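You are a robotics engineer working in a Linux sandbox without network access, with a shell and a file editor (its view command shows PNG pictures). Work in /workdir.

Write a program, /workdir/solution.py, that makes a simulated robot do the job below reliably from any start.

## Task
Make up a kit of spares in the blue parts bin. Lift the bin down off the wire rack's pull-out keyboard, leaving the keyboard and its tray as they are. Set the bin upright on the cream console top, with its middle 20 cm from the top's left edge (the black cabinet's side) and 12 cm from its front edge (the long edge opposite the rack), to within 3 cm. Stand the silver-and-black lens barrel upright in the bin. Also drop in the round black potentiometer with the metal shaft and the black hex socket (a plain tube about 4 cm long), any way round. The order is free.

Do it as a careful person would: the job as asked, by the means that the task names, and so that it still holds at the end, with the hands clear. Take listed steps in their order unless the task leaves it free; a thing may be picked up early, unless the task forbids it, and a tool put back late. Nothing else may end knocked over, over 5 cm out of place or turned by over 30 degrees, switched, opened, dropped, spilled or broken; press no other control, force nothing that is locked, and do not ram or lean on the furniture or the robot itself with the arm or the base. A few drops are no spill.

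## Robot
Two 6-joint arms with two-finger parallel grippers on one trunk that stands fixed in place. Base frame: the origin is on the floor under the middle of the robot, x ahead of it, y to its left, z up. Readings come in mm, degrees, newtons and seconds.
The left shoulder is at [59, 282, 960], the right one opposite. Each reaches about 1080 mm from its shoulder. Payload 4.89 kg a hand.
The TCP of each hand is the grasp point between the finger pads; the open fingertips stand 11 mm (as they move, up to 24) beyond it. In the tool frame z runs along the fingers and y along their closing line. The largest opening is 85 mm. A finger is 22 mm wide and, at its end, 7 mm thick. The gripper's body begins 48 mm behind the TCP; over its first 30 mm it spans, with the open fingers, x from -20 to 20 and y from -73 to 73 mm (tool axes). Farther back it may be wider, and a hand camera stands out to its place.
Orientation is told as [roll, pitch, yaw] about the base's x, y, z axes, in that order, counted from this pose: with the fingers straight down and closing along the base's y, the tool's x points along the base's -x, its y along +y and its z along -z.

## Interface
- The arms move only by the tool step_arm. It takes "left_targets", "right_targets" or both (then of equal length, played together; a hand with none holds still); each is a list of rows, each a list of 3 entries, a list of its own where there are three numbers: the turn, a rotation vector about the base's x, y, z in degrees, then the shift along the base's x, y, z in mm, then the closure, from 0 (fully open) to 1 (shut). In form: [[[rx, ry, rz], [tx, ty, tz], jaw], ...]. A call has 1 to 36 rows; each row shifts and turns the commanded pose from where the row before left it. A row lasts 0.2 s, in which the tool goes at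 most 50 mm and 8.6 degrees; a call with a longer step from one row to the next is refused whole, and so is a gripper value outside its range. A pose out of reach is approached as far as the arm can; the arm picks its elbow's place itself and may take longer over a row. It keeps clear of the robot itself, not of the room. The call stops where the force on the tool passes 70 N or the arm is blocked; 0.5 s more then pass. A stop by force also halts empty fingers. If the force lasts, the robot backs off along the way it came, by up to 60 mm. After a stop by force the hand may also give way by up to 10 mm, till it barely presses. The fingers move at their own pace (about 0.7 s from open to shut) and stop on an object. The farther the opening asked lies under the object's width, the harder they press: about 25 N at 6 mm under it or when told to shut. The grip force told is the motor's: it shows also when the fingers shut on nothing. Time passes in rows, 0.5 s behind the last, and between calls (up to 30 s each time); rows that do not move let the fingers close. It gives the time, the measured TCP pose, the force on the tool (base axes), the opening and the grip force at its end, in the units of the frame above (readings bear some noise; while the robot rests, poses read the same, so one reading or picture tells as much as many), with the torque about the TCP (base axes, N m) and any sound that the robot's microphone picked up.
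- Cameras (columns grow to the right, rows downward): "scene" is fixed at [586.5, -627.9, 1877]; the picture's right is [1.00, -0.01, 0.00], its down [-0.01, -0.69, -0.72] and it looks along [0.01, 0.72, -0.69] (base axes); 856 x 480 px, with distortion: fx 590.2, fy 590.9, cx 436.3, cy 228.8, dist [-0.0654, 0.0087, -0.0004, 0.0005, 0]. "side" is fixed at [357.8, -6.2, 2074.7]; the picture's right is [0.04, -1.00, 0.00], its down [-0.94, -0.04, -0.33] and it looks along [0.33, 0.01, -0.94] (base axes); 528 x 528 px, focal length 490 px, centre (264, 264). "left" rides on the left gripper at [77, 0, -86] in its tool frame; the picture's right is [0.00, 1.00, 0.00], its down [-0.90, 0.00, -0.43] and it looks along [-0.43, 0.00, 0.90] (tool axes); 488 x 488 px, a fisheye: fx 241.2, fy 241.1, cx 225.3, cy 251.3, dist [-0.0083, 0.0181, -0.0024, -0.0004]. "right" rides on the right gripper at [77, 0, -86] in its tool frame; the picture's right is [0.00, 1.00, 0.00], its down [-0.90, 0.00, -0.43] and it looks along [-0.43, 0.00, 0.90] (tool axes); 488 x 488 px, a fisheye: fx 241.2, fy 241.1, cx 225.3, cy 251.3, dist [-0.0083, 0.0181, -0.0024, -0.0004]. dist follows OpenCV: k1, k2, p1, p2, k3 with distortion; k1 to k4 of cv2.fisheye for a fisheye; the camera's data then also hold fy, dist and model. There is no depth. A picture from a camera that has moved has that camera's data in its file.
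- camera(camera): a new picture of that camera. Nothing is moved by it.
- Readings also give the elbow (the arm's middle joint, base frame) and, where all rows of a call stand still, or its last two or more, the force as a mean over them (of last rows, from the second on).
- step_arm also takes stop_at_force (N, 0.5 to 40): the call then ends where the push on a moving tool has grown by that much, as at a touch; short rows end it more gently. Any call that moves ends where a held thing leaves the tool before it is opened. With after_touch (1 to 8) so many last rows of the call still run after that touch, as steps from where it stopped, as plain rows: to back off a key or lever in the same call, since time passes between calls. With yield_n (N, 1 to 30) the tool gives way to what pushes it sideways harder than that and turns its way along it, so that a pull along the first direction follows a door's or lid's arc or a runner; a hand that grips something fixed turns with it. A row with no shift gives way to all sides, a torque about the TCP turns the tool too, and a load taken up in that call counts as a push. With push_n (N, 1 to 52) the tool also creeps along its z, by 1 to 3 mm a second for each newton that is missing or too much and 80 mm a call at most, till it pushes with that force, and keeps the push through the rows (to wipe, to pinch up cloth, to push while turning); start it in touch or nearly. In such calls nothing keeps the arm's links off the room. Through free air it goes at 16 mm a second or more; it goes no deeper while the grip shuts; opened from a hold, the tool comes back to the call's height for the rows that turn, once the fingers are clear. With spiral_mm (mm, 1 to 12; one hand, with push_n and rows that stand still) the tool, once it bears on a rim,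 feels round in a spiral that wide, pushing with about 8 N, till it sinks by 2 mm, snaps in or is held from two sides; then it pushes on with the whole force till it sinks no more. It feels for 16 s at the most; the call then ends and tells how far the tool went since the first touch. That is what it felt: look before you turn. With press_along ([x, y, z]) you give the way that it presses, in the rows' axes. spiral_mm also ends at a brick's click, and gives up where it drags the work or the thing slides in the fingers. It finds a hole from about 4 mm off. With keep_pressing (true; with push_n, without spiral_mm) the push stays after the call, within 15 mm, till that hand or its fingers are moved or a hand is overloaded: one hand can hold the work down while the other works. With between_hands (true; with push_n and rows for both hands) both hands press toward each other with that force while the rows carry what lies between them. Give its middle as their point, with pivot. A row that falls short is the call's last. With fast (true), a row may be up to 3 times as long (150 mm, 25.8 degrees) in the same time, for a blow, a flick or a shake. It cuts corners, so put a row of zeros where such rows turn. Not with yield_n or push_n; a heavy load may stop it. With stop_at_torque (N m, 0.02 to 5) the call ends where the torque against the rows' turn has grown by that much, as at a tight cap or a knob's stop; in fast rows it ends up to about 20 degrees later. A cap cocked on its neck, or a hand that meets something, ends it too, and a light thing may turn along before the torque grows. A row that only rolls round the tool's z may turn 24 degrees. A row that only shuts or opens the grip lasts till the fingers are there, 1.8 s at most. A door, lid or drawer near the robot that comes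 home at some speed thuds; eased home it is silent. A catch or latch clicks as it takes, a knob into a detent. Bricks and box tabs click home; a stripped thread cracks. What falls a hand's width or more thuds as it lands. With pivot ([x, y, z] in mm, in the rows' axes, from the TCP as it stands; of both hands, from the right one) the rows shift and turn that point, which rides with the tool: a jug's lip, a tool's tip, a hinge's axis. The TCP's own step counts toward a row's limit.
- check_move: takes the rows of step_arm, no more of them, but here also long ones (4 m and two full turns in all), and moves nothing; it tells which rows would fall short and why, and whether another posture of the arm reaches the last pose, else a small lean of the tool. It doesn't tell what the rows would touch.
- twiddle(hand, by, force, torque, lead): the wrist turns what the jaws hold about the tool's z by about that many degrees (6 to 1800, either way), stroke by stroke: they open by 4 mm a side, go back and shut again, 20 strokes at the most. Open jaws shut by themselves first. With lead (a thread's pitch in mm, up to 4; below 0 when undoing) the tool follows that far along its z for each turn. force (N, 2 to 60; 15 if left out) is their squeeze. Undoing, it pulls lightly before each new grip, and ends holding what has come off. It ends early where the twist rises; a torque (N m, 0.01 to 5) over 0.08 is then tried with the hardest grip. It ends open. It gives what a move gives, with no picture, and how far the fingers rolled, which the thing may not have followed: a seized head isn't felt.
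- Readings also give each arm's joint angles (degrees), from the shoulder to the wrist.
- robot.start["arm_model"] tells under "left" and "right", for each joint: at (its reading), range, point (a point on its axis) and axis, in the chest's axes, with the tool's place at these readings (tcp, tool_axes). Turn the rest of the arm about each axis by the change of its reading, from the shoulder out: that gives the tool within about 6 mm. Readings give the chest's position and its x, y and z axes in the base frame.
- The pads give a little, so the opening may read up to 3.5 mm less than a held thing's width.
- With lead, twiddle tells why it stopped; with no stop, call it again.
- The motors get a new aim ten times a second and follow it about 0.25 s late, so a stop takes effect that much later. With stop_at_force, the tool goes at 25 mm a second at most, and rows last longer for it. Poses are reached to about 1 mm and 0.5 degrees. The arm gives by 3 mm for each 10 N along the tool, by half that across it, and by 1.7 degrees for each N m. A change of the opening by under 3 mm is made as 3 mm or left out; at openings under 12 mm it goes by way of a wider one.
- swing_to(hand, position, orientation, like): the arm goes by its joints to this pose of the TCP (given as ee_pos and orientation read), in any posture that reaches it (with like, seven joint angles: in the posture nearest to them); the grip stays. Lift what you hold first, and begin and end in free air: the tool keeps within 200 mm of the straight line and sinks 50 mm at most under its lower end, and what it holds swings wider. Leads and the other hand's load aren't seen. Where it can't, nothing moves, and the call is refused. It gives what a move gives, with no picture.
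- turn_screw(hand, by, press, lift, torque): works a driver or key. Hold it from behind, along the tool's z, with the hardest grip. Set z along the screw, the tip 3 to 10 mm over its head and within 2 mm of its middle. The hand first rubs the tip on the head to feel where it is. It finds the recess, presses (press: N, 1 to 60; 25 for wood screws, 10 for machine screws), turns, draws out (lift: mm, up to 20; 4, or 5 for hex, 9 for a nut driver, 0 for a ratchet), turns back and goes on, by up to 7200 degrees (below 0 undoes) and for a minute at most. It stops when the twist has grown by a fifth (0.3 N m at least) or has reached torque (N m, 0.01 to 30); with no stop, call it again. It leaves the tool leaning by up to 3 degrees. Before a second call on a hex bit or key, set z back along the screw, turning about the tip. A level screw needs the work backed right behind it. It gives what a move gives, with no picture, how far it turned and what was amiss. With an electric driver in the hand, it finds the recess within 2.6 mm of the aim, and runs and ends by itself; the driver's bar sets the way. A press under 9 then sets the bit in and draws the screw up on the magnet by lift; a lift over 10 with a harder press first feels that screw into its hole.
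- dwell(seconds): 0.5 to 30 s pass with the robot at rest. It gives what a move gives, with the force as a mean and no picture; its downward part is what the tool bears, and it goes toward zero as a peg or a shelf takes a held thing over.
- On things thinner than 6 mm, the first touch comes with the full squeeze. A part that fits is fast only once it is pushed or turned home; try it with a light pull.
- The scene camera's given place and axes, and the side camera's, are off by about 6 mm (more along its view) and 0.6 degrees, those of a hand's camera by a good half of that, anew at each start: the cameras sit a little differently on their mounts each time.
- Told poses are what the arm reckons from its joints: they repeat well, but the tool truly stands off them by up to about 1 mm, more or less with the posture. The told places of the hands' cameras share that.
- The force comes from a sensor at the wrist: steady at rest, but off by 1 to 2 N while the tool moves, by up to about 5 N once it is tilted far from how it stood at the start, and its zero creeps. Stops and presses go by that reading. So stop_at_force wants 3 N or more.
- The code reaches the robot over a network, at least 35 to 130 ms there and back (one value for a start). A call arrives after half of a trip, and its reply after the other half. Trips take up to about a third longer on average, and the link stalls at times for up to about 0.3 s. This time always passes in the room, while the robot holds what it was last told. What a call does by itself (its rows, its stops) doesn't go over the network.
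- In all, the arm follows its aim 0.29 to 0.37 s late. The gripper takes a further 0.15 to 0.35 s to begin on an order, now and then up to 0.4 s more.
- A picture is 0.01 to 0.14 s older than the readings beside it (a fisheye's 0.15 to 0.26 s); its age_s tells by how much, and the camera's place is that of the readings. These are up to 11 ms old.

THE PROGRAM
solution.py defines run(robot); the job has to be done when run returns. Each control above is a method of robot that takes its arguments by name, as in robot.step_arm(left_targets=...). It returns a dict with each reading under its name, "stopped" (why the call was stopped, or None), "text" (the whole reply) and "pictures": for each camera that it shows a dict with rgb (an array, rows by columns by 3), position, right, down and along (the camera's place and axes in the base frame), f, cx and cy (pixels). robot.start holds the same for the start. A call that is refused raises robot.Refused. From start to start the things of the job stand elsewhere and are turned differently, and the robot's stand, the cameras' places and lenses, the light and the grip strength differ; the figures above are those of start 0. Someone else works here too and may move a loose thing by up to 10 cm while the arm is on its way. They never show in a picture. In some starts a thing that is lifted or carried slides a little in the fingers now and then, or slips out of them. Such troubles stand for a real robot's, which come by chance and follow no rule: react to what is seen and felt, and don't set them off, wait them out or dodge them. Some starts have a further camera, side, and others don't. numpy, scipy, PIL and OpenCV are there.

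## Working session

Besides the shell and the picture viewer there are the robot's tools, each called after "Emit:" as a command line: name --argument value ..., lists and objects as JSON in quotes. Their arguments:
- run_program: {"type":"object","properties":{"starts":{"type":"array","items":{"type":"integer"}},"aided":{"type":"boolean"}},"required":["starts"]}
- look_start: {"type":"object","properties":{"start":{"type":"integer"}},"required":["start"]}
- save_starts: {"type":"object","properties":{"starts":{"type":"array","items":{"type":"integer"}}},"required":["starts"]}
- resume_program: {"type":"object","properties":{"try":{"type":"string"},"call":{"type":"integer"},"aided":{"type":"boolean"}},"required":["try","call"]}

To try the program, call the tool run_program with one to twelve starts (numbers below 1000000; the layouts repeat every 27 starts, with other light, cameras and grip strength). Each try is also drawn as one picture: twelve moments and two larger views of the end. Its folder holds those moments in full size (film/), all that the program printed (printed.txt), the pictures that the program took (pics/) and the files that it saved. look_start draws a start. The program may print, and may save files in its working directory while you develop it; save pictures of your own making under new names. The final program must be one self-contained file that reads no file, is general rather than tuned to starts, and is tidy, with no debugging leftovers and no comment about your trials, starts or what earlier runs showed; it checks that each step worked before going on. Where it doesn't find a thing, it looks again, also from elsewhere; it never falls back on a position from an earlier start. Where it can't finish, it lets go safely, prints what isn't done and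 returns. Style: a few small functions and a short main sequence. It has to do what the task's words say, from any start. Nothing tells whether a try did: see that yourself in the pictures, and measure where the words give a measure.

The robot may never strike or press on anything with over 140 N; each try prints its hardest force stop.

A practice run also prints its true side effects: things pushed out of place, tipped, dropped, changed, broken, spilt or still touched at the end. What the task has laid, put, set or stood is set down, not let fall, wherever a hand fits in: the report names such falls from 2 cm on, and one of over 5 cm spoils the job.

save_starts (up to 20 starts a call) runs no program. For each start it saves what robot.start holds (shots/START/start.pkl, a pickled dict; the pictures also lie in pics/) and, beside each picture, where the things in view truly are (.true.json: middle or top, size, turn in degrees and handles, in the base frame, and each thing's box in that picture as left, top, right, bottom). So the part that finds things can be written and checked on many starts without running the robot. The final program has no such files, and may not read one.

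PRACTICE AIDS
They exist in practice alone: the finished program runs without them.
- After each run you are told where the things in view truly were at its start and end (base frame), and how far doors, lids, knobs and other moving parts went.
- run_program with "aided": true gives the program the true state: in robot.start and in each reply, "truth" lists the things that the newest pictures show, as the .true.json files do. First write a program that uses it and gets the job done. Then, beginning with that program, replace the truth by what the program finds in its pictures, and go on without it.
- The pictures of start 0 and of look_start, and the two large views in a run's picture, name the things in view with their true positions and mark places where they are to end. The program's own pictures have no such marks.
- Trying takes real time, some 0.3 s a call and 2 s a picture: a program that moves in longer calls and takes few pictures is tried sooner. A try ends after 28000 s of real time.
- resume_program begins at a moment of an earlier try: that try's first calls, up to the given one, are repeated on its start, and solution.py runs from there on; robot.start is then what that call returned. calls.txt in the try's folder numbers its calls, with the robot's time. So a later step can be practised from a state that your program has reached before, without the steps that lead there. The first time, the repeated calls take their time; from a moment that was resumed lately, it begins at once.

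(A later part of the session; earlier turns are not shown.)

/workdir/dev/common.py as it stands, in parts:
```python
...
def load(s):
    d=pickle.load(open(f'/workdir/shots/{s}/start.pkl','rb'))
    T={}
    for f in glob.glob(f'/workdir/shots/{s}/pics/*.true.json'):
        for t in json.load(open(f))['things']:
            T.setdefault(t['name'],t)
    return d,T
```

View /workdir/v/m0.jpg

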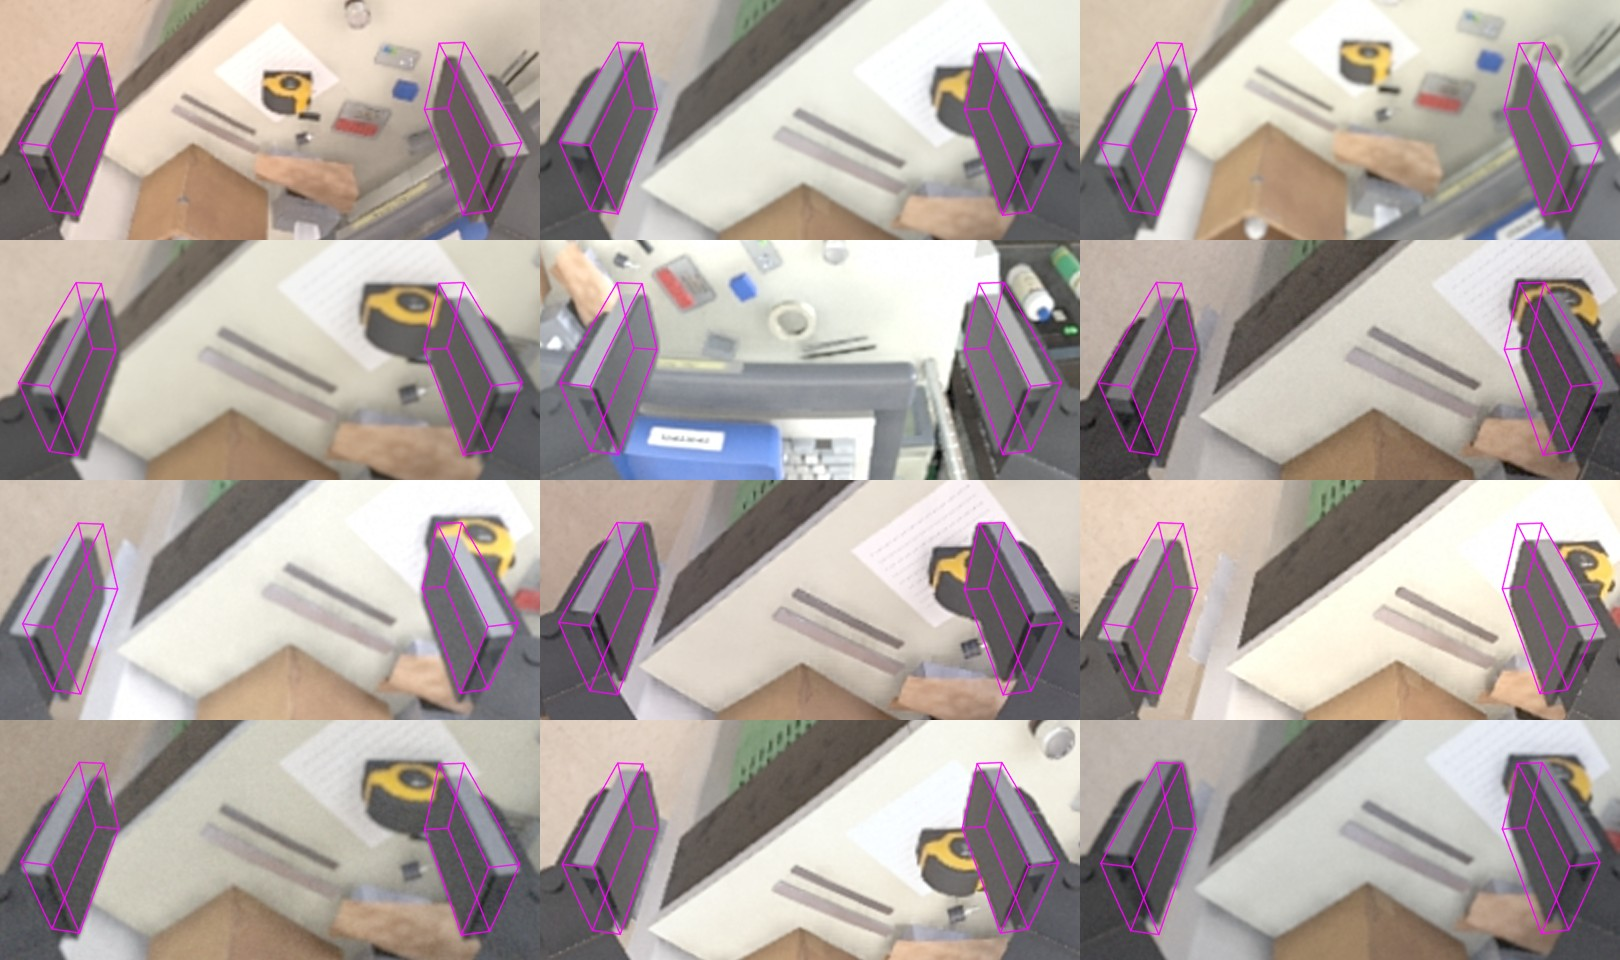

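```bash
cd /workdir; cat > dev/motion.py <<'E'
import itertools
import cv2
import numpy as np
from scipy import ndimage, optimize
from scipy.spatial.transform import Rotation

TOP_HEIGHT = 920.0
BIN_GOAL = np.array([200.0, 120.0])
BIN_HALF, BIN_HEIGHT, BIN_FLOOR = np.array([100.0, 74.0]), 60.0, 3.0
FURNITURE = np.array([
    [[0, 0, -920], [930, 900, -5]],
    [[148, 240, 258], [692, 500, 293]],
    [[190, 298, 293], [660, 470, 318]],
    [[0, 485, 0], [930, 1000, 1200]],
    [[745, 128, 0], [930, 490, 210]],
    [[925, -150, -920], [1500, 500, 1500]],
    [[-1000, 500, -920], [0, 1000, 1200]]], float)
PARTS = {
    'socket': dict(length=40, width=15),
    'potentiometer': dict(length=44, width=23),
    'lens': dict(length=46, width=37)}


class Trouble(Exception):
    pass


def pose(position=(0, 0, 0), **turns):
    matrix = np.eye(4)
    matrix[:3, 3] = position
    if turns:
        matrix[:3, :3] = Rotation.from_euler(''.join(turns).upper(), list(turns.values()), degrees=True).as_matrix().reshape(3, 3)
    return matrix


def apply(matrix, points):
    return np.asarray(points) @ matrix[:3, :3].T + matrix[:3, 3]


inverse = np.linalg.inv
FINGERS_DOWN = pose(y=180)


def hand_pose(position, heading, lean, roll=0):
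    return pose(position, z=heading, y=-lean, x=roll) @ FINGERS_DOWN


def heading_of(matrix):
    return np.degrees(np.arctan2(matrix[1, 0], matrix[0, 0]))


def difference(start, goal):
    return Rotation.from_matrix(goal[:3, :3] @ start[:3, :3].T).as_rotvec(degrees=True), goal[:3, 3] - start[:3, 3]


def between(start, goal, step):
    turn, shift = difference(start, goal)
    count = int(max(np.linalg.norm(shift), 6 * np.linalg.norm(turn)) / step) + 1
    shares = np.linspace(0, 1, count + 1)[1:, None]
    poses = np.tile(start, (count, 1, 1))
    poses[:, :3, :3] = Rotation.from_rotvec(shares * turn, degrees=True).as_matrix() @ start[:3, :3]
    poses[:, :3, 3] += shares * shift
    return poses


def fingertip(opening):
    return min(24.0, np.sqrt(57 ** 2 - (opening / 2 - 5) ** 2) - 32)


def hand_balls(opening):
    tip, half = fingertip(opening), opening / 2
    finger = [(x, half + 3.5, tip - back, 4) for x in (-7, 0, 7) for back in (4, 11, 18)]
    finger += [(x, half + out, tip - back, r) for x in (-5, 5) for out, back, r in ((7, 28, 7), (8, 38, 8), (15, 50, 13))]
    finger += [(0, half / 2 + 36, tip / 2 - 60, 17), (0, 55, -72, 19)]
    body = [(0, 0, -back, r) for back, r in ((85, 38), (115, 42), (145, 42), (175, 42), (205, 45), (235, 45), (262, 45))]
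    body += [(-38, 0, -70, 20), (-38, 0, -100, 20), (55, 0, -108, 12), (84, 0, -97, 20)]
    return np.vstack([finger, np.multiply(finger, (1, -1, 1, 1)), body])


def moved(matrix, balls):
    return np.c_[apply(matrix, balls[:, :3]), balls[:, 3]]


class Arm:
    def __init__(self, cell, side):
        self.cell, self.side, self.opening, self.load = cell, side, 85.0, np.zeros((0, 4))
        start, real = cell.robot.start, [0, 1, 3, 4, 5, 6]
        model = start['arm_model'][side]
        self.chest = pose(start['chest position'])
        self.zero, self.limits, self.points, self.axes = (np.array(model[k], float)[real] for k in ('at', 'range', 'point', 'axis'))
        self.limits += (8, -8)
        self.limits[2], self.limits[4] = (14, 150), (20, 160)
        self.tool = pose(model['tcp'])
        self.tool[:3, :3] = Rotation.from_matrix(np.transpose(model['tool_axes'])).as_matrix()

    def read(self, name):
        return np.array(self.cell.reply[f'{self.side}_{name}'])

    @property
    def pose(self):
        roll, pitch, yaw = self.read('orientation')
        return self.cell.from_base @ pose(self.read('ee_pos'), z=yaw, y=pitch, x=roll) @ FINGERS_DOWN

    @property
    def joints(self):
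        return np.delete(self.read('joint angles'), 2)

    def forward(self, joints):
        link, points, axes = self.cell.from_base @ self.chest, [], []
        turns = Rotation.from_rotvec(self.axes * (joints - self.zero)[:, None], degrees=True).as_matrix()
        for turn, point, axis in zip(turns, self.points, self.axes):
            points.append(apply(link, point))
            axes.append(link[:3, :3] @ axis)
            step = pose(point - turn @ point)
            step[:3, :3] = turn
            link = link @ step
        return link @ self.tool, np.array(points), np.array(axes)

    def solve(self, goal, joints):
        for _ in range(25):
            tool, points, axes = self.forward(joints)
            turn, shift = difference(tool, goal)
            error = np.r_[shift, 300 * np.radians(turn)]
            if np.abs(error).max() < 1:
                return joints, points
            jacobian = np.c_[np.cross(axes, tool[:3, 3] - points), 300 * axes].T
            change = np.degrees(np.linalg.solve(jacobian.T @ jacobian + 50 * np.eye(6), jacobian.T @ error))
            joints = np.clip(joints + change / max(1, np.abs(change).max() / 30), *self.limits.T)
        return None, None

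    def reaches(self, poses, joints=None):
        if joints is None:
            joints = np.array([0, 10, 80, 90, 90, 0.0])
        for goal in poses:
            joints, points = self.solve(goal, joints)
            if joints is None:
                return False
            line = np.vstack([np.linspace(points[i], points[i + 1], 8) for i in (1, 2, 3)])
            if self.cell.clearance(np.c_[line, np.full(len(line), 60)]) < 10:
                return False
        return True

    def route(self, goal):
        start, balls = self.pose, np.vstack([hand_balls(self.opening), self.load])
        room = lambda p: self.cell.clearance(moved(p, balls))
        ends = [(p[:3, 3], room(p)) for p in (start, goal)]
        need = lambda p: min(25, *(r - 3 + np.linalg.norm(p[:3, 3] - e) / 8 for e, r in ends))
        asides = np.array([(0, 0, 0), (0, 0, 60), (0, -70, 30), (0, -60, 140), (0, -180, 40), (0, -180, 180), (0, -300, 100)])
        for out, back in sorted(itertools.product(asides, asides), key=lambda pair: np.abs(pair).sum()):
            leave, arrive = pose(out) @ start, pose(back) @ goal
            halfway = hand_pose((leave[:3, 3] + arrive[:3, 3]) / 2, self.heading(arrive[:3, 3]), 20)
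            for corners in ([start, leave, arrive, goal], [start, leave, halfway, arrive, goal]):
                poses = np.vstack([between(a, b, 20) for a, b in zip(corners, corners[1:])])
                if all(room(p) >= need(p) for p in poses) and self.reaches(poses[::2], self.joints):
                    return corners[1:]
        return None

    def heading(self, point):
        x, y, _ = point - apply(self.cell.from_base @ self.chest, self.points[0])
        return np.degrees(np.arctan2(y, x))

    def send(self, rows, **options):
        self.cell.reply = self.cell.robot.step_arm(**{f'{self.side}_targets': rows}, **options)
        return self.cell.reply['stopped']

    def move(self, goal, step=40, **options):
        to_base = inverse(self.cell.from_base)
        turn, shift = difference(to_base @ self.pose, to_base @ goal)
        length = max(np.linalg.norm(shift), 6 * np.linalg.norm(turn))
        count = int(length / step) + 1
        rows = [[(turn / count).tolist(), (shift / count).tolist(), 1 - self.opening / 85]] * count
        for first in range(0, count if length > 2 else 0, 36):
            if self.send(rows[first:first + 36], **options):
                return self.cell.reply['stopped']

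    def grip(self, opening):
        self.opening = opening
        self.send([[[0, 0, 0], [0, 0, 0], 1 - opening / 85]])
        return float(self.read('gripper_width'))

    def travel(self, goals):
        for goal in goals:
            corners = self.reaches([goal]) and self.route(goal)
            if corners:
                for corner in corners:
                    stopped = self.move(corner, 25 if len(self.load) else 40)
                    if stopped or np.linalg.norm(difference(self.pose, corner)[1]) > 10:
                        raise Trouble(f'the {self.side} arm stopped short: {stopped}')
                return goal
        raise Trouble(f'no clear way for the {self.side} arm')
E
cat > dev/aided1.py <<'E'

import pickle, time
class Cell:
    def __init__(self, robot):
        self.robot, self.reply, self.log = robot, robot.start, []
        self.T = {t['name']: t for t in robot.start['truth']}
        c = self.T['console top']
        self.from_base = inverse(pose(c['top'], z=c['yaw']) @ pose((-300, -170, 0)))
        self.yaw = c['yaw']
        self.arms = {s: Arm(self, s) for s in ('left', 'right')}
        self.skip = None
        self.seen = {}
        self.update()
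    def update(self):
        self.places = {}
        for n, k in (('socket', 'hex socket'), ('potentiometer', 'ten turn potentiometer'), ('lens', 'focus lens')):
            t = self.T[k]; self.places[n] = pose(apply(self.from_base, t['centre']), z=t['yaw'] - self.yaw)
        t = self.T['parts bin']; p = apply(self.from_base, t['top']) - (0, 0, 3)
        self.places['bin'] = pose(p, z=t['yaw'] - self.yaw, x=4 if p[2] > 200 else 0)
        for n, p in self.places.items():
            if n not in self.seen or np.linalg.norm(self.seen[n] - p[:3, 3]) > 4:
                print('   seen', n, p[:3, 3].round(), round(heading_of(p)), 't', self.reply.get('time')); self.seen[n] = p[:3, 3]
    def picture(self, name, tag=''):
        r = self.robot.camera(camera=name)
        self.T.update({t['name']: t for t in r['truth']}); self.update()
        self.log.append(dict(cam=name, tag=tag, pic=r['pictures'][name], truth=dict(self.T), now=r['truth'], from_base=self.from_base,
                             state={k: v for k, v in self.reply.items() if k not in ('pictures', 'truth')}))
    def clearance(self, balls):
        p, r = balls[:, :3], balls[:, 3]
        boxes = np.vstack([FURNITURE[1:], [[[470, 105, 0], [550, 190, 75]], [[615, 245, 0], [745, 420, 75]], [[450, 275, 0], [530, 375, 18]], [[320, 215, 0], [378, 290, 8]], [[360, 290, 0], [400, 345, 25]]]])
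        out = np.maximum(boxes[:, None, 0] - p, p - boxes[:, None, 1])
        d = (np.linalg.norm(np.maximum(out, 0), axis=2) + np.minimum(out.max(2), 0)).min(0)
        d = np.minimum(d, np.where((p[:, 0] > -r) & (p[:, 1] > -r), p[:, 2] + 12, 999))
        for n, P in self.places.items():
            if n == self.skip: continue
            if n == 'bin':
                q = apply(inverse(P), p); o = np.abs(q[:, :2]) - BIN_HALF
                flat = np.linalg.norm(np.maximum(o, 0), axis=1) + np.minimum(o.max(1), 0)
                d = np.minimum(d, np.hypot(flat, np.maximum(np.abs(q[:, 2] - 30) - 30, 0)) - 2)
            else:
                d = np.minimum(d, np.linalg.norm(p - P[:3, 3], axis=1) - (27 if n == 'lens' else 18))
        return (d - r).min()

def view_pose(target, heading, slant, distance):
    eye = apply(hand_pose(target, heading, slant), (0, 0, -distance))
    return hand_pose(eye, heading, slant - 12) @ pose((-77, 0, 86))

def look(cell, arm, target, turn=0, tag=''):
    hb = hand_balls(85)
    views = (view_pose(target, arm.heading(target) + turn + t, s, d) for d in (240, 300, 370) for s in (30, 40, 50, 60) for t in (0, 20, -20))
    arm.travel(v for v in views if cell.clearance(moved(v, hb)) > 20)
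    cell.picture(arm.side, tag)

def park(cell, arm):
    y = 480 if arm.side == 'left' else -480
    arm.travel([cell.from_base @ hand_pose((x, y, 1380), 0, 0) for x in (380, 440)])

def state(arm, tag):
    print(tag, arm.pose[:3, 3].round(), 'w', arm.read('gripper_width'), 'gf', arm.read('grasp_force'), 'F', arm.read('contact_force'), 'Tq', arm.read('wrist_torque'), arm.cell.reply['stopped'],
          [l for l in arm.cell.reply['text'].split('\n') if 'sound' in l or 'hear' in l])

def bin_plans(cell):
    cell.skip = 'bin'; B = cell.places['bin']; goal = pose((*BIN_GOAL, 0)); hb = hand_balls(30); out = []
    for side, arm in cell.arms.items():
        for (x, y, h), flip, lean in itertools.product(((0, -1, 0), (-1, 0, 90), (1, 0, 90)), (0, 180), range(-35, 36, 5)):
            hold = hand_pose((x * (BIN_HALF[0] - 1), y * (BIN_HALF[1] - 1), BIN_HEIGHT - 14), h + flip, lean)
            out.append((abs(lean) + 20 * abs(x) + abs((h + flip - arm.heading(B[:3, 3]) + 180) % 360 - 180) / 5, side, hold))
    for cost, side, hold in sorted(out, key=lambda o: o[0]):
        arm = cell.arms[side]
        ps = [B @ hold, B @ hold @ pose((0, 0, -80)), pose((0, 0, 45)) @ B @ hold, goal @ hold, pose((0, 0, 100)) @ goal @ hold]
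        if all(cell.clearance(moved(p, hb)) > 8 for p in ps) and all(arm.reaches([p]) for p in ps):
            cell.skip = None; return arm, hold
    raise Trouble('no bin plan')

def move_bin(cell):
    arm, hold = bin_plans(cell)
    print('bin arm', arm.side, hold.round(2)[:3].tolist())
    park(cell, cell.arms['left' if arm.side == 'right' else 'right'])
    look(cell, arm, apply(cell.places['bin'], (0, 0, 30)), tag='bin')
    look(cell, arm, apply(cell.places['bin'], (0, 0, 30)), 25, tag='bin')
    for _ in range(3):
        B = cell.places['bin']
        arm.grip(36)
        arm.travel([B @ hold @ pose((0, 0, -80))]); cell.picture(arm.side, 'binpre')
        if np.linalg.norm(B[:3, 3] - cell.places['bin'][:3, 3]) < 4: break
        arm, hold = bin_plans(cell)
    cell.skip = 'bin'
    arm.move(B @ hold, stop_at_force=5); state(arm, 'at wall')
    cell.picture(arm.side, 'binat')
    arm.grip(0); state(arm, 'shut')
    arm.load = moved(inverse(hold), np.array([(x, y, z, 15) for x in np.linspace(-88, 88, 7) for y in np.linspace(-62, 62, 5) for z in (15, 45)]))
    arm.move(pose((0, 0, 45)) @ B @ hold, 10); state(arm, 'lifted'); cell.picture(arm.side, 'binheld'); cell.picture('scene', 'binheld')
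    goal = pose((*BIN_GOAL, 0)) @ hold
    arm.travel([pose((0, 0, 70)) @ goal]); state(arm, 'over goal'); cell.picture(arm.side, 'binheld'); cell.picture('scene', 'binheld')
    arm.move(pose((0, 0, 20)) @ goal, 15)
    arm.move(pose((0, 0, -8)) @ goal, 3, stop_at_force=4); state(arm, 'down'); print('  err', (arm.pose - goal)[:3, 3].round(1))
    arm.grip(36); arm.load = arm.load[:0]
    arm.move(arm.pose @ pose((0, 0, -80)), 20); cell.picture(arm.side, 'binpre'); cell.skip = None
    arm.grip(85)
    look(cell, arm, apply(cell.places['bin'], (0, 0, 30)), tag='bin')
    park(cell, arm)

def part_plan(cell, arm, name):
    cell.skip = name; P = cell.places[name]; w = PARTS[name]['width']; out = []
    p = P[:3, 3].copy()
    if name == 'potentiometer': p = apply(P, (10, 0, 0)) if apply(P, (10, 0, 0))[0] > p[0] else apply(P, (-10, 0, 0))
    if name == 'lens': opts = [(h, 0, w, p, 0) for h in range(0, 360, 15)]
    else:
        a = heading_of(P)
        opts = [(a + f + d, r, w, p, abs(d) / 3 + abs(r) / 2) for f in (0, 180) for d in (-15, 0, 15) for r in (-12, -6, 0, 6, 12)]
        opts += [(a + f, r, PARTS[name]['length'], P[:3, 3], 8 + abs(r)) for f in (90, 270) for r in (-5, 0, 5)]
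    for (h, r, width, c, cost), lean in itertools.product(opts, range(-40, 41, 5)):
        op = width + 22; hb = hand_balls(op)
        G = hand_pose(c, h, lean, r)
        if name == 'lens': G[2, 3] = 36
        else:
            low = (moved(G, hb)[:, 2] - hb[:, 3]).min() - G[2, 3]
            G = G @ pose((0, 0, -(2.5 - low - G[2, 3]) / -G[2, 2]))
        room = min(cell.clearance(moved(G @ pose((0, 0, -b)), hb)[hb[:, 3] > 0]) for b in (0, 35, 70))
        big = min(cell.clearance(moved(G @ pose((0, 0, -b)), hb)[hb[:, 3] > 15]) for b in (0, 35, 70))
        out.append((cost + abs(lean) / 8 + abs((h - arm.heading(p) + 180) % 360 - 180) / 30 - 2 * min(room, 10) - min(big, 22), G, op, (round(h), lean, r, width, round(room), round(big))))
    for cost, G, op, info in sorted(out, key=lambda o: o[0])[:150]:
        if arm.reaches([G, G @ pose((0, 0, -70))]):
            print('plan', name, info, round(cost, 1)); cell.skip = None; return G, op
    raise Trouble('no grasp')

def move_part(cell, arm, name, spot):
    arm.grip(85)
    for t in (0, 35, -35): look(cell, arm, cell.places[name][:3, 3], t, name)
    for _ in range(3):
        P = cell.places[name]; G, op = part_plan(cell, arm, name)
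        arm.grip(op); arm.travel([G @ pose((0, 0, -70))]); cell.picture(arm.side, name + 'pre')
        if np.linalg.norm(P[:3, 3] - cell.places[name][:3, 3]) < 4: break
    cell.skip = name
    arm.move(G, stop_at_force=5); state(arm, 'at ' + name); cell.picture(arm.side, name + 'at')
    w = arm.grip(0); state(arm, 'shut')
    hold = inverse(P) @ arm.pose
    arm.load = moved(inverse(hold), np.array([(0, 0, 0, 22.)]))
    arm.move(G @ pose((0, 0, -70)), 15); state(arm, 'lifted'); cell.picture(arm.side, name + 'held')
    if arm.read('gripper_width') < 8: raise Trouble('empty')
    s = apply(cell.places['bin'], (*spot, 0)); s[2] = P[2, 3] + BIN_FLOOR
    hb = hand_balls(w + 14)
    places = sorted((pose(s, z=h) @ hold for h in range(0, 360, 15)), key=lambda g: -min(15, cell.clearance(moved(g, hb)[hb[:, 3] > 4])) + abs((heading_of(g @ FINGERS_DOWN) - arm.heading(s) + 180) % 360 - 180) / 30)
    top = arm.travel(pose((0, 0, 85)) @ g for g in places if arm.reaches([g])); state(arm, 'over'); cell.picture(arm.side, name + 'held')
    arm.move(pose((0, 0, -65)) @ top, 15)
    arm.move(pose((0, 0, -93)) @ top, 3, stop_at_force=4); state(arm, 'down'); print('  err', (arm.pose - top)[2, 3].round(1) + 85)
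    arm.grip(w + 14); arm.load = arm.load[:0]
    arm.move(pose((0, 0, 85)) @ arm.pose, 15); cell.picture(arm.side, name + 'pre'); cell.skip = None

def run(robot):
    cell = Cell(robot); right = cell.arms['right']
    try:
        park(cell, cell.arms['left'])
        right.travel([hand_pose((300, -100, 450), 90, 10)]); cell.picture('right', 'survey'); cell.picture('scene', 'survey')
        for x in (200, 450): look(cell, right, np.array([x, 170, 0.]), tag='survey')
        move_bin(cell)
        for name, spot in (('socket', (55, 25)), ('potentiometer', (45, -25)), ('lens', (-45, 0))):
            for _ in range(3):
                try:
                    move_part(cell, right, name, spot); break
                except Trouble as e:
                    print('TROUBLE', e); state(right, ''); right.load = right.load[:0]; cell.skip = None
        right.grip(85)
        for t in (0, 35): look(cell, right, cell.places['bin'][:3, 3], t, 'final')
        park(cell, right)
    except Trouble as e:
        print('TROUBLE', e)
        for c in ('left', 'right', 'scene'): cell.picture(c)
    finally:
        pickle.dump(cell.log, open('log.pkl', 'wb'))
E
cat dev/motion.py dev/aided1.py > solution.py; python3 -c "
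import solution as s; print(s.hand_pose((0,0,0),90,20).round(2)); print(s.pose(z=30).round(2))"
```

```text
[[-0.   -1.    0.    0.  ]
 [-0.94  0.    0.34  0.  ]
 [-0.34 -0.   -0.94  0.  ]
 [ 0.    0.    0.    1.  ]]
[[ 0.87 -0.5   0.    0.  ]
 [ 0.5   0.87  0.    0.  ]
 [ 0.    0.    1.    0.  ]
 [ 0.    0.    0.    1.  ]]
```

Emit:
run_program --starts '[0]' --aided true

```text
start 0: the program ran to its end; ended at 249 s after 156 calls; force stops 0; side effects: none; picture: runs/005_start0/film.png
truly, at the start (base frame, mm): parts bin top [860.0, 83.0, 1240.0], turned -45.0 degrees; console top top [651.0, 14.0, 920.0], turned -45.0 degrees; focus lens middle [639.0, -46.0, 943.0], turned -58.0 degrees; ten turn potentiometer middle [914.0, -108.0, 931.0], turned -70.0 degrees; hex socket middle [865.0, -109.0, 927.0], turned 80.0 degrees; tray keyboard escape key middle [788.0, 261.0, 1237.0], slid to -0.0 (shut 0.0, open 3.0); tray keyboard space key middle [810.0, 95.0, 1229.0], slid to -0.0 (shut 0.0, open 3.0); monitor menu button middle [843.0, 338.0, 1372.0], slid to -0.0 (shut 0.0, open 2.0); monitor minus button middle [860.0, 320.0, 1372.0], slid to -0.0 (shut 0.0, open 2.0); monitor plus button middle [878.0, 303.0, 1372.0], slid to -0.0 (shut 0.0, open 2.0); monitor size button middle [896.0, 285.0, 1372.0], slid to -0.0 (shut 0.0, open 2.0); steel tweezers middle [787.0, 254.0, 923.0], turned -45.0 degrees; tweezer leg middle [787.0, 261.0, 923.0], turned to -0.0 degrees (shut 0.0, open 4.0); keyboard tray middle [859.0, 54.0, 1195.0], slid to 200.0 (shut 0.0, open 200.0); black spudger middle [800.0, 277.0, 922.0], turned -34.0 degrees; monitor okay button middle [914.0, 266.0, 1372.0], slid to -0.0 (shut 0.0, open 2.0)
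truly, at the end (base frame, mm): parts bin top [546.0, 50.0, 924.0], turned -45.0 degrees; console top top [651.0, 14.0, 920.0], turned -45.0 degrees; focus lens middle [514.0, 81.0, 947.0], turned 90.0 degrees; ten turn potentiometer middle [559.0, -1.0, 936.0], turned 133.0 degrees; hex socket middle [606.0, 29.0, 931.0], turned -92.0 degrees; right cabinet door middle [555.0, 730.0, 1331.0], turned to 0.0 degrees (shut 0.0, open 96.0); cabinet handle middle [410.0, 823.0, 1266.0], turned to -0.0 degrees (shut 0.0, open 80.0)
truly, parts that move: tray keyboard escape key slides from 0 (shut) to 3 (open) mm: -0 at the start, -0 to -0 on the way, -0 at the end; tray keyboard space key slides from 0 (shut) to 3 (open) mm: -0 at the start, -0 to -0 on the way, -0 at the end; monitor menu button slides from 0 (shut) to 2 (open) mm: -0 at the start, -0 to -0 on the way, -0 at the end; monitor minus button slides from 0 (shut) to 2 (open) mm: -0 at the start, -0 to -0 on the way, -0 at the end; monitor plus button slides from 0 (shut) to 2 (open) mm: -0 at the start, -0 to -0 on the way, -0 at the end; monitor size button slides from 0 (shut) to 2 (open) mm: -0 at the start, -0 to -0 on the way, -0 at the end; tweezer leg turns from 0 (shut) to 4 (open) degrees: -0 at the start, -0 to -0 on the way, -0 at the end; keyboard tray slides from 0 (shut) to 200 (open) mm: 200 at the start, 199.3 to 200 on the way, 199.3 at the end
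[555. 209.  99.] w 14.8 gf 24.8 F [-0.1 -0.3 -0.2] Tq [ 0.02 -0.04 -0.02] None []
   seen socket [555. 188.   7.] 108 t 111.0
plan socket (378, -10, 5, 40, 4, 4) 4.2
at socket [559. 187.  24.] w 62.0 gf 0.1 F [ 0.  -0.7  0.9] Tq [ 0.06 -0.04 -0.02] None []
shut [560. 187.  27.] w 40.8 gf 25.0 F [-0.9 -0.9  4.1] Tq [-0.01 -0.06 -0.03] None []
lifted [571. 185.  92.] w 40.8 gf 24.5 F [ 0.  -0.2  0.1] Tq [ 0.01 -0.03 -0.04] None []
   seen socket [564. 184.  72.] 106 t 127.2
over [252. 144. 114.] w 40.8 gf 24.8 F [ 0.2  0.3 -0.6] Tq [-0.04  0.    0.01] None []
   seen socket [258. 147.  94.] -47 t 142.5
down [252. 145.  31.] w 40.8 gf 24.3 F [0.7 0.5 0. ] Tq [0.01 0.05 0.01] stopped in row 9 (right hand): the force on the tool changed by as much as was asked; the commanded pose now lies on the row's line, as far along as the tool got []
  err 1.0
   seen socket [258. 149.  11.] -47 t 149.9
plan potentiometer (-25, -10, 12, 23, -4, -4) 22.3
at potentiometer [583. 261.  31.] w 45.2 gf 0.0 F [ 0.4 -1.5 -0.1] Tq [0.22 0.03 0.05] None []
shut [583. 261.  31.] w 23.2 gf 24.7 F [ 0.3 -1.2  0.1] Tq [0.17 0.03 0.05] None []
lifted [588. 241.  98.] w 23.2 gf 25.2 F [ 0.4 -0.9 -0.5] Tq [0.13 0.05 0.02] None []
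   seen potentiometer [577. 251.  78.] -28 t 174.7
over [232. 100. 119.] w 22.8 gf 25.1 F [ 0.5  0.9 -0.6] Tq [-0.13  0.07  0.  ] None []
   seen potentiometer [246.  95.  99.] 177 t 189.6
down [232. 100.  35.] w 22.8 gf 24.4 F [0.5 1.1 0.4] Tq [-0.14  0.08  0.  ] stopped in row 10 (right hand): the force on the tool changed by as much as was asked; the commanded pose now lies on the row's line, as far along as the tool got []
  err 0.5999999999999943
   seen potentiometer [246.  94.  15.] 178 t 197.0
plan lens (0, 0, 0, 37, 14, 23) -39.4
at lens [334. 119.  36.] w 58.8 gf 0.1 F [ 0.1 -0.2 -0.4] Tq [0.05 0.01 0.01] None []
shut [334. 119.  36.] w 36.4 gf 24.8 F [-0.1 -0.3 -0.1] Tq [0.04 0.01 0.01] None []
lifted [334. 119. 106.] w 36.4 gf 24.8 F [ 0.6 -0.3 -0.8] Tq [ 0.05  0.07 -0.02] None []
   seen lens [333. 118.  93.] -13 t 219.9
over [156. 122. 124.] w 36.4 gf 24.7 F [ 0.5  0.3 -0.8] Tq [-0.03  0.06 -0.01] None []
   seen lens [156. 121. 111.] 135 t 230.1
down [155. 122.  40.] w 36.4 gf 25.3 F [0.5 0.4 0.5] Tq [-0.04  0.03 -0.01] stopped in row 10 (right hand): the force on the tool changed by as much as was asked; the commanded pose now lies on the row's line, as far along as the tool got []
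  err 1.0999999999999943
   seen lens [156. 121.  27.] 135 t 237.6
```

```bash
cd /workdir; head -32 runs/005_start0/printed.txt | cut -c1-220
```

```text
   seen socket [538. 234.   7.] 125 t 0.0
   seen potentiometer [572. 270.  11.] -25 t 0.0
   seen lens [334. 119.  23.] -13 t 0.0
   seen bin [399. 367. 317.] 0 t 0.0
bin arm left [[-0.82, 0.0, 0.57, 0.0], [0.0, 1.0, 0.0, -73.0], [-0.57, 0.0, -0.82, 46.0]]
at wall [399. 291. 358.] w 36.4 gf 0.1 F [-1.8 -1.4 -0.2] Tq [ 0.09 -0.16  0.13] None []
shut [399. 291. 358.] w 2.8 gf 20.4 F [-1.5 -1.1  0.1] Tq [ 0.11 -0.14  0.15] None []
lifted [398. 290. 402.] w 2.8 gf 21.2 F [-1.2 -1.3 -2.1] Tq [-0.01 -0.03  0.1 ] None []
   seen bin [399. 367. 361.] 0 t 32.0
over goal [200.  48. 116.] w 3.2 gf 21.0 F [-1.2 -0.7 -1.8] Tq [-0.09 -0.02  0.05] None []
   seen bin [200. 121.  70.] 0 t 40.1
down [200.  47.  47.] w 2.8 gf 20.0 F [-1.5 -1.3 -0.3] Tq [ 0.11 -0.15  0.1 ] stopped in row 9 (left hand): the force on the tool changed by as much as was asked; the commanded pose now lies on the row's line, as far alo
  err [-0.3 -0.4  0.6]
   seen bin [201. 121.   1.] 0 t 47.3
plan socket (110, 10, 0, 15, 1, 1) 5.6
at socket [539. 231.  27.] w 36.8 gf 0.0 F [ 0.1 -0.8 -0.2] Tq [ 0.11 -0.03  0.01] None []
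shut [539. 231.  27.] w 16.0 gf 24.9 F [ 0.1 -0.6 -0.2] Tq [ 0.09 -0.01  0.02] None []
lifted [544. 220.  95.] w 16.0 gf 24.8 F [-0.1 -0.9 -0.7] Tq [ 0.14 -0.05  0.01] None []
   seen socket [542. 224.  75.] 110 t 77.9
TROUBLE no clear way for the right arm
 [544. 220.  95.] w 16.0 gf 24.8 F [-0.1 -0.9 -0.7] Tq [ 0.14 -0.05  0.01] None []
   seen socket [536. 218.   7.] 102 t 85.4
plan socket (87, 5, 12, 15, 2, 2) 6.9
at socket [541. 215.  30.] w 36.8 gf 0.1 F [-0.4 -0.6  1.1] Tq [ 0.06 -0.1  -0.02] None []
shut [541. 215.  30.] w 14.8 gf 24.8 F [-0.1 -0.6  1.4] Tq [ 0.05 -0.08 -0.02] None []
lifted [555. 209.  99.] w 14.8 gf 24.8 F [-0.1 -0.3 -0.2] Tq [ 0.02 -0.04 -0.02] None []
   seen socket [549. 212.  75.] 89 t 103.0
TROUBLE no clear way for the right arm
 [555. 209.  99.] w 14.8 gf 24.8 F [-0.1 -0.3 -0.2] Tq [ 0.02 -0.04 -0.02] None []
   seen socket [555. 188.   7.] 108 t 111.0
plan socket (378, -10, 5, 40, 4, 4) 4.2
at socket [559. 187.  24.] w 62.0 gf 0.1 F [ 0.  -0.7  0.9] Tq [ 0.06 -0.04 -0.02] None []
```

View /workdir/runs/005_start0/film.png

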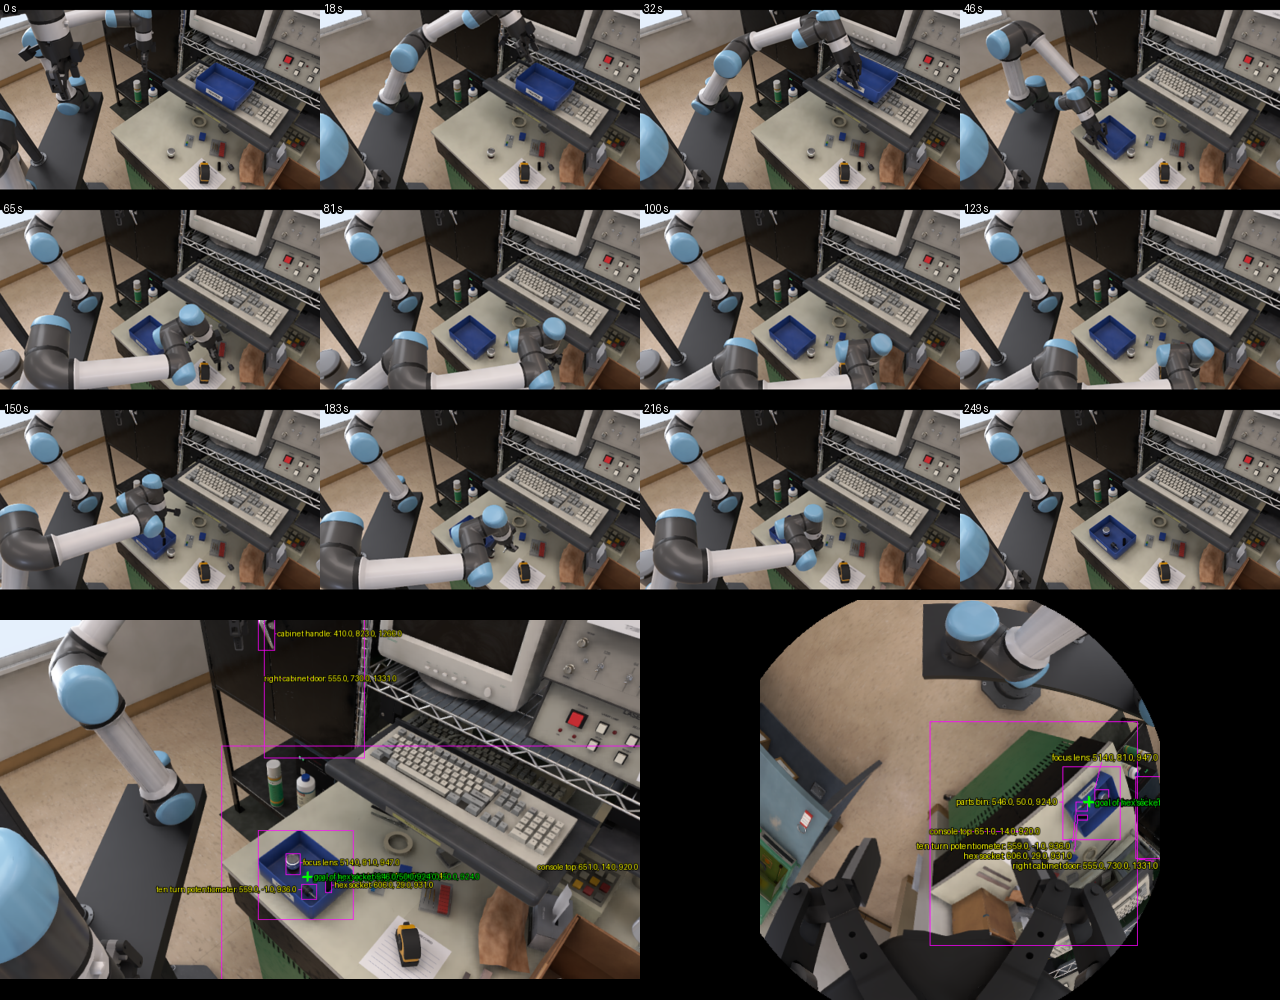

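```bash
cd /workdir; python3 - <<'E'
import re
s=open('dev/motion.py').read()
a=s.index("        asides = np.array("); b=s.index("        return None\n\n    def heading")
s=s[:a]+'''        free = lambda a, b: all(room(p) >= need(p) for p in between(a, b, 15))
        asides = sorted(itertools.product((0, -90, 90), (0, -50, -120, -250), (0, 50, 120, 220)), key=np.linalg.norm)
        leaves, arrives = ([pose(a) @ end for a in asides if free(end, pose(a) @ end)] for end in (start, goal))
        length = lambda pair: np.linalg.norm(np.diff([p[:3, 3] for p in (start, *pair, goal)], axis=0), axis=1).sum()
        tries = 0
        for leave, arrive in sorted(itertools.product(leaves, arrives), key=length):
            halfway = hand_pose((leave[:3, 3] + arrive[:3, 3]) / 2, self.heading(arrive[:3, 3]), 20)
            for inner in ([leave, arrive], [leave, halfway, arrive]):
                if all(free(a, b) for a, b in zip(inner, inner[1:])):
                    corners = [start, *inner, goal]
                    if self.reaches(np.vstack([between(a, b, 40) for a, b in zip(corners, corners[1:])]), self.joints):
                        return corners[1:]
                    tries += 1
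            if tries > 60:
                break
'''+s[b:]
open('dev/motion.py','w').write(s)
s=open('dev/aided1.py').read()
s=s.replace("[[470, 105, 0], [550, 190, 75]], ","[[478, 150, 0], [515, 188, 72]], [[490, 128, 0], [532, 168, 75]], [[508, 108, 0], [548, 148, 72]], ")
s=s.replace("        self.log.append(dict(cam","        tr = self.T.get('keyboard tray', {}).get('now')\n        if tr != getattr(self, 'tr', 200) and tr: print('   TRAY', tr, tag); self.tr = tr\n        self.log.append(dict(cam")
s=s.replace("arm.cell.reply['stopped'],","str(arm.cell.reply['stopped'])[:110],")
s=s.replace("print('TROUBLE', e); state(right, '');","print('TROUBLE', e); state(right, ''); cell.picture('right', 'trouble'); cell.picture('scene', 'trouble');")
s=s.replace("        move_bin(cell)\n","""        for _ in range(3):
            try:
                move_bin(cell); break
            except Trouble as e:
                print('TROUBLE', e); cell.skip = None
                for c in ('left', 'right', 'scene'): cell.picture(c, 'trouble')
                for a in cell.arms.values(): a.load = a.load[:0]; state(a, '')
""")
s=s.replace("        pickle.dump(","        print('END')\n        pickle.dump(")
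s=s.replace("import pickle, time","import pickle, time, builtins\n_out = open('out.txt', 'w')\ndef print(*a): builtins.print(*a, file=_out, flush=True)")
open('dev/aided1.py','w').write(s)
E
cat dev/motion.py dev/aided1.py > solution.py
```

```text
(no output)
```

Emit:
run_program --starts '[3,4,5,10]' --aided true

```text
start 3: the program ran to its end; ended at 181 s after 121 calls; force stops 0; side effects: none; picture: runs/006_start3/film.png
truly, at the start (base frame, mm): parts bin top [790.0, 83.0, 1240.0], turned -45.0 degrees; console top top [580.0, 14.0, 920.0], turned -45.0 degrees; focus lens middle [613.0, 141.0, 943.0], turned -78.0 degrees; ten turn potentiometer middle [844.0, -108.0, 931.0], turned -70.0 degrees; hex socket middle [794.0, -109.0, 927.0], turned 80.0 degrees; tape measure middle [712.0, -151.0, 958.0], turned -45.0 degrees; record sheet middle [707.0, -167.0, 920.0], its own corners [[598.0, -165.0, 920.0], [697.0, -275.0, 920.0], [816.0, -168.0, 920.0], [717.0, -58.0, 921.0]], 100% lying open; gauge bar middle [797.0, -270.0, 922.0], turned -125.0 degrees; keyboard tray middle [789.0, 54.0, 1195.0], slid to 200.0 (shut 0.0, open 200.0); tray keyboard space key middle [740.0, 95.0, 1229.0], slid to -0.0 (shut 0.0, open 3.0); steel straightedge middle [835.0, -279.0, 923.0], turned -125.0 degrees
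truly, at the end (base frame, mm): parts bin top [475.0, 50.0, 924.0], turned -45.0 degrees; console top top [580.0, 14.0, 920.0], turned -45.0 degrees; focus lens middle [443.0, 82.0, 947.0], turned -43.0 degrees; ten turn potentiometer middle [490.0, 0.0, 936.0], turned -137.0 degrees; hex socket middle [532.0, 31.0, 931.0], turned -1.0 degrees; right cabinet door middle [484.0, 730.0, 1331.0], turned to 0.0 degrees (shut 0.0, open 96.0); cabinet handle middle [340.0, 822.0, 1266.0], turned to -0.0 degrees (shut 0.0, open 80.0); monitor menu button middle [772.0, 337.0, 1372.0], slid to -0.0 (shut 0.0, open 2.0); tray keyboard escape key middle [720.0, 263.0, 1237.0], slid to -0.0 (shut 0.0, open 3.0); monitor minus button middle [789.0, 320.0, 1372.0], slid to -0.0 (shut 0.0, open 2.0)
truly, parts that move: keyboard tray slides from 0 (shut) to 200 (open) mm: 200 at the start, 197.2 to 200 on the way, 197.2 at the end; tray keyboard space key slides from 0 (shut) to 3 (open) mm: -0 at the start, -0 to -0 on the way, -0 at the end; right cabinet door turns from 0 (shut) to 96 (open) degrees: 0 at the start, 0 to 0 on the way, 0 at the end; cabinet handle turns from 0 (shut) to 80 (open) degrees: -0 at the start, -0 to -0 on the way, -0 at the end; monitor menu button slides from 0 (shut) to 2 (open) mm: -0 at the start, -0 to -0 on the way, -0 at the end; tray keyboard escape key slides from 0 (shut) to 3 (open) mm: -0 at the start, -0 to -0 on the way, -0 at the end; monitor minus button slides from 0 (shut) to 2 (open) mm: -0 at the start, -0 to -0 on the way, -0 at the end; fuse case lid turns from 0 (shut) to 160 (open) degrees: -0 at the start, -0 to -0 on the way, -0 at the end

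start 4: the program ran to its end; ended at 184 s after 127 calls; force stops 0; side effects: none; picture: runs/006_start4/film.png
truly, at the start (base frame, mm): parts bin top [716.0, -500.0, 1240.0], turned -90.0 degrees; console top top [520.0, -400.0, 920.0], turned -90.0 degrees; focus lens middle [582.0, -331.0, 943.0], turned 136.0 degrees; ten turn potentiometer middle [620.0, -673.0, 931.0], turned -115.0 degrees; hex socket middle [584.0, -638.0, 927.0], turned 35.0 degrees; cabinet handle middle [922.0, 341.0, 1266.0], turned to -0.0 degrees (shut 0.0, open 80.0)
truly, at the end (base frame, mm): parts bin top [471.0, -299.0, 924.0], turned -90.0 degrees; console top top [520.0, -400.0, 920.0], turned -90.0 degrees; focus lens middle [472.0, -254.0, 947.0], turned -164.0 degrees; ten turn potentiometer middle [446.0, -344.0, 936.0], turned 88.0 degrees; hex socket middle [495.0, -356.0, 931.0], turned -45.0 degrees; tray keyboard space key middle [691.0, -456.0, 1229.0], slid to -0.0 (shut 0.0, open 3.0); keyboard tray middle [697.0, -520.0, 1195.0], slid to 198.8 (shut 0.0, open 200.0); tray keyboard enter key middle [729.0, -577.0, 1232.0], slid to -0.0 (shut 0.0, open 3.0); tray keyboard middle [734.0, -526.0, 1217.0], turned -90.0 degrees
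truly, parts that move: cabinet handle turns from 0 (shut) to 80 (open) degrees: -0 at the start, -0 to -0 on the way, -0 at the end; fuse case lid turns from 0 (shut) to 160 (open) degrees: -0 at the start, -0 to -0 on the way, -0 at the end; tip box lid turns from 0 (shut) to 150 (open) degrees: -0 at the start, -0 to -0 on the way, -0 at the end; tray keyboard space key slides from 0 (shut) to 3 (open) mm: -0 at the start, -0 to -0 on the way, -0 at the end; keyboard tray slides from 0 (shut) to 200 (open) mm: 200 at the start, 198.8 to 200 on the way, 198.8 at the end; tape hook slides from 0 (shut) to 280 (open) mm: 0 at the start, 0 to 0 on the way, 0 at the end; probe needle case lid turns from 0 (shut) to 160 (open) degrees: -0 at the start, -0 to -0 on the way, -0 at the end; monitor power button slides from 0 (shut) to 3 (open) mm: -0 at the start, -0 to -0 on the way, -0 at the end

start 5: the program ran to its end; ended at 184 s after 120 calls; force stops 0; side effects: none; picture: runs/006_start5/film.png
truly, at the start (base frame, mm): parts bin top [789.0, 153.0, 1240.0], turned -44.0 degrees; console top top [580.0, 85.0, 920.0], turned -45.0 degrees; focus lens middle [586.0, 243.0, 943.0], turned 75.0 degrees; ten turn potentiometer middle [844.0, -37.0, 931.0], turned -70.0 degrees; hex socket middle [794.0, -38.0, 927.0], turned 80.0 degrees; tape measure middle [712.0, -80.0, 958.0], turned -45.0 degrees; record sheet middle [707.0, -96.0, 920.0], its own corners [[598.0, -95.0, 920.0], [697.0, -205.0, 920.0], [816.0, -98.0, 920.0], [717.0, 12.0, 921.0]], 100% lying open; gauge bar middle [797.0, -200.0, 922.0], turned -125.0 degrees
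truly, at the end (base frame, mm): parts bin top [474.0, 122.0, 924.0], turned -45.0 degrees; console top top [580.0, 85.0, 920.0], turned -45.0 degrees; focus lens middle [444.0, 155.0, 947.0], turned 180.0 degrees; ten turn potentiometer middle [488.0, 72.0, 936.0], turned -137.0 degrees; hex socket middle [531.0, 97.0, 931.0], turned 1.0 degrees; right cabinet door middle [484.0, 800.0, 1331.0], turned to 0.0 degrees (shut 0.0, open 96.0); tray keyboard escape key middle [720.0, 334.0, 1237.0], slid to -0.0 (shut 0.0, open 3.0); monitor menu button middle [772.0, 408.0, 1372.0], slid to -0.0 (shut 0.0, open 2.0); monitor minus button middle [789.0, 391.0, 1372.0], slid to -0.0 (shut 0.0, open 2.0); cabinet handle middle [340.0, 893.0, 1266.0], turned to -0.0 degrees (shut 0.0, open 80.0); monitor plus button middle [807.0, 373.0, 1372.0], slid to -0.0 (shut 0.0, open 2.0)
truly, parts that move: right cabinet door turns from 0 (shut) to 96 (open) degrees: 0 at the start, 0 to 0 on the way, 0 at the end; tray keyboard escape key slides from 0 (shut) to 3 (open) mm: -0 at the start, -0 to -0 on the way, -0 at the end; monitor menu button slides from 0 (shut) to 2 (open) mm: -0 at the start, -0 to -0 on the way, -0 at the end; monitor minus button slides from 0 (shut) to 2 (open) mm: -0 at the start, -0 to -0 on the way, -0 at the end; cabinet handle turns from 0 (shut) to 80 (open) degrees: -0 at the start, -0 to -0 on the way, -0 at the end; monitor plus button slides from 0 (shut) to 2 (open) mm: -0 at the start, -0 to -0 on the way, -0 at the end; fuse case lid turns from 0 (shut) to 160 (open) degrees: -0 at the start, -0 to -0 on the way, -0 at the end; tip box lid turns from 0 (shut) to 150 (open) degrees: -0 at the start, -0 to -0 on the way, -0 at the end

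start 10: the program ran to its end; ended at 193 s after 123 calls; force stops 0; side effects: none; picture: runs/006_start10/film.png
truly, at the start (base frame, mm): parts bin top [896.0, 118.0, 1240.0], turned -45.0 degrees; console top top [686.0, 49.0, 920.0], turned -45.0 degrees; focus lens middle [663.0, -38.0, 943.0], turned -5.0 degrees; ten turn potentiometer middle [950.0, -73.0, 931.0], turned -70.0 degrees; hex socket middle [900.0, -74.0, 927.0], turned 80.0 degrees; tape measure middle [818.0, -116.0, 958.0], turned -45.0 degrees
truly, at the end (base frame, mm): parts bin top [580.0, 85.0, 924.0], turned -45.0 degrees; console top top [686.0, 49.0, 920.0], turned -45.0 degrees; focus lens middle [548.0, 117.0, 947.0], turned 136.0 degrees; ten turn potentiometer middle [595.0, 35.0, 936.0], turned 179.0 degrees; hex socket middle [637.0, 68.0, 931.0], turned 0.0 degrees; right cabinet door middle [591.0, 765.0, 1331.0], turned to 0.0 degrees (shut 0.0, open 96.0); cabinet handle middle [446.0, 858.0, 1266.0], turned to -0.0 degrees (shut 0.0, open 80.0)
truly, parts that move: right cabinet door turns from 0 (shut) to 96 (open) degrees: 0 at the start, 0 to 0 on the way, 0 at the end; cabinet handle turns from 0 (shut) to 80 (open) degrees: -0 at the start, -0 to -0 on the way, -0 at the end; fuse case lid turns from 0 (shut) to 160 (open) degrees: -0 at the start, -0 to -0 on the way, -0 at the end; tip box lid turns from 0 (shut) to 150 (open) degrees: -0 at the start, -0 to -0 on the way, -0 at the end; tray keyboard space key slides from 0 (shut) to 3 (open) mm: -0 at the start, -0 to -0 on the way, -0 at the end; keyboard tray slides from 0 (shut) to 200 (open) mm: 200 at the start, 196.7 to 200 on the way, 196.7 at the end; tray keyboard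 escape key slides from 0 (shut) to 3 (open) mm: -0 at the start, -0 to -0 on the way, -0 at the end; tape hook slides from 0 (shut) to 280 (open) mm: 0 at the start, 0 to 0 on the way, 0 at the end
```

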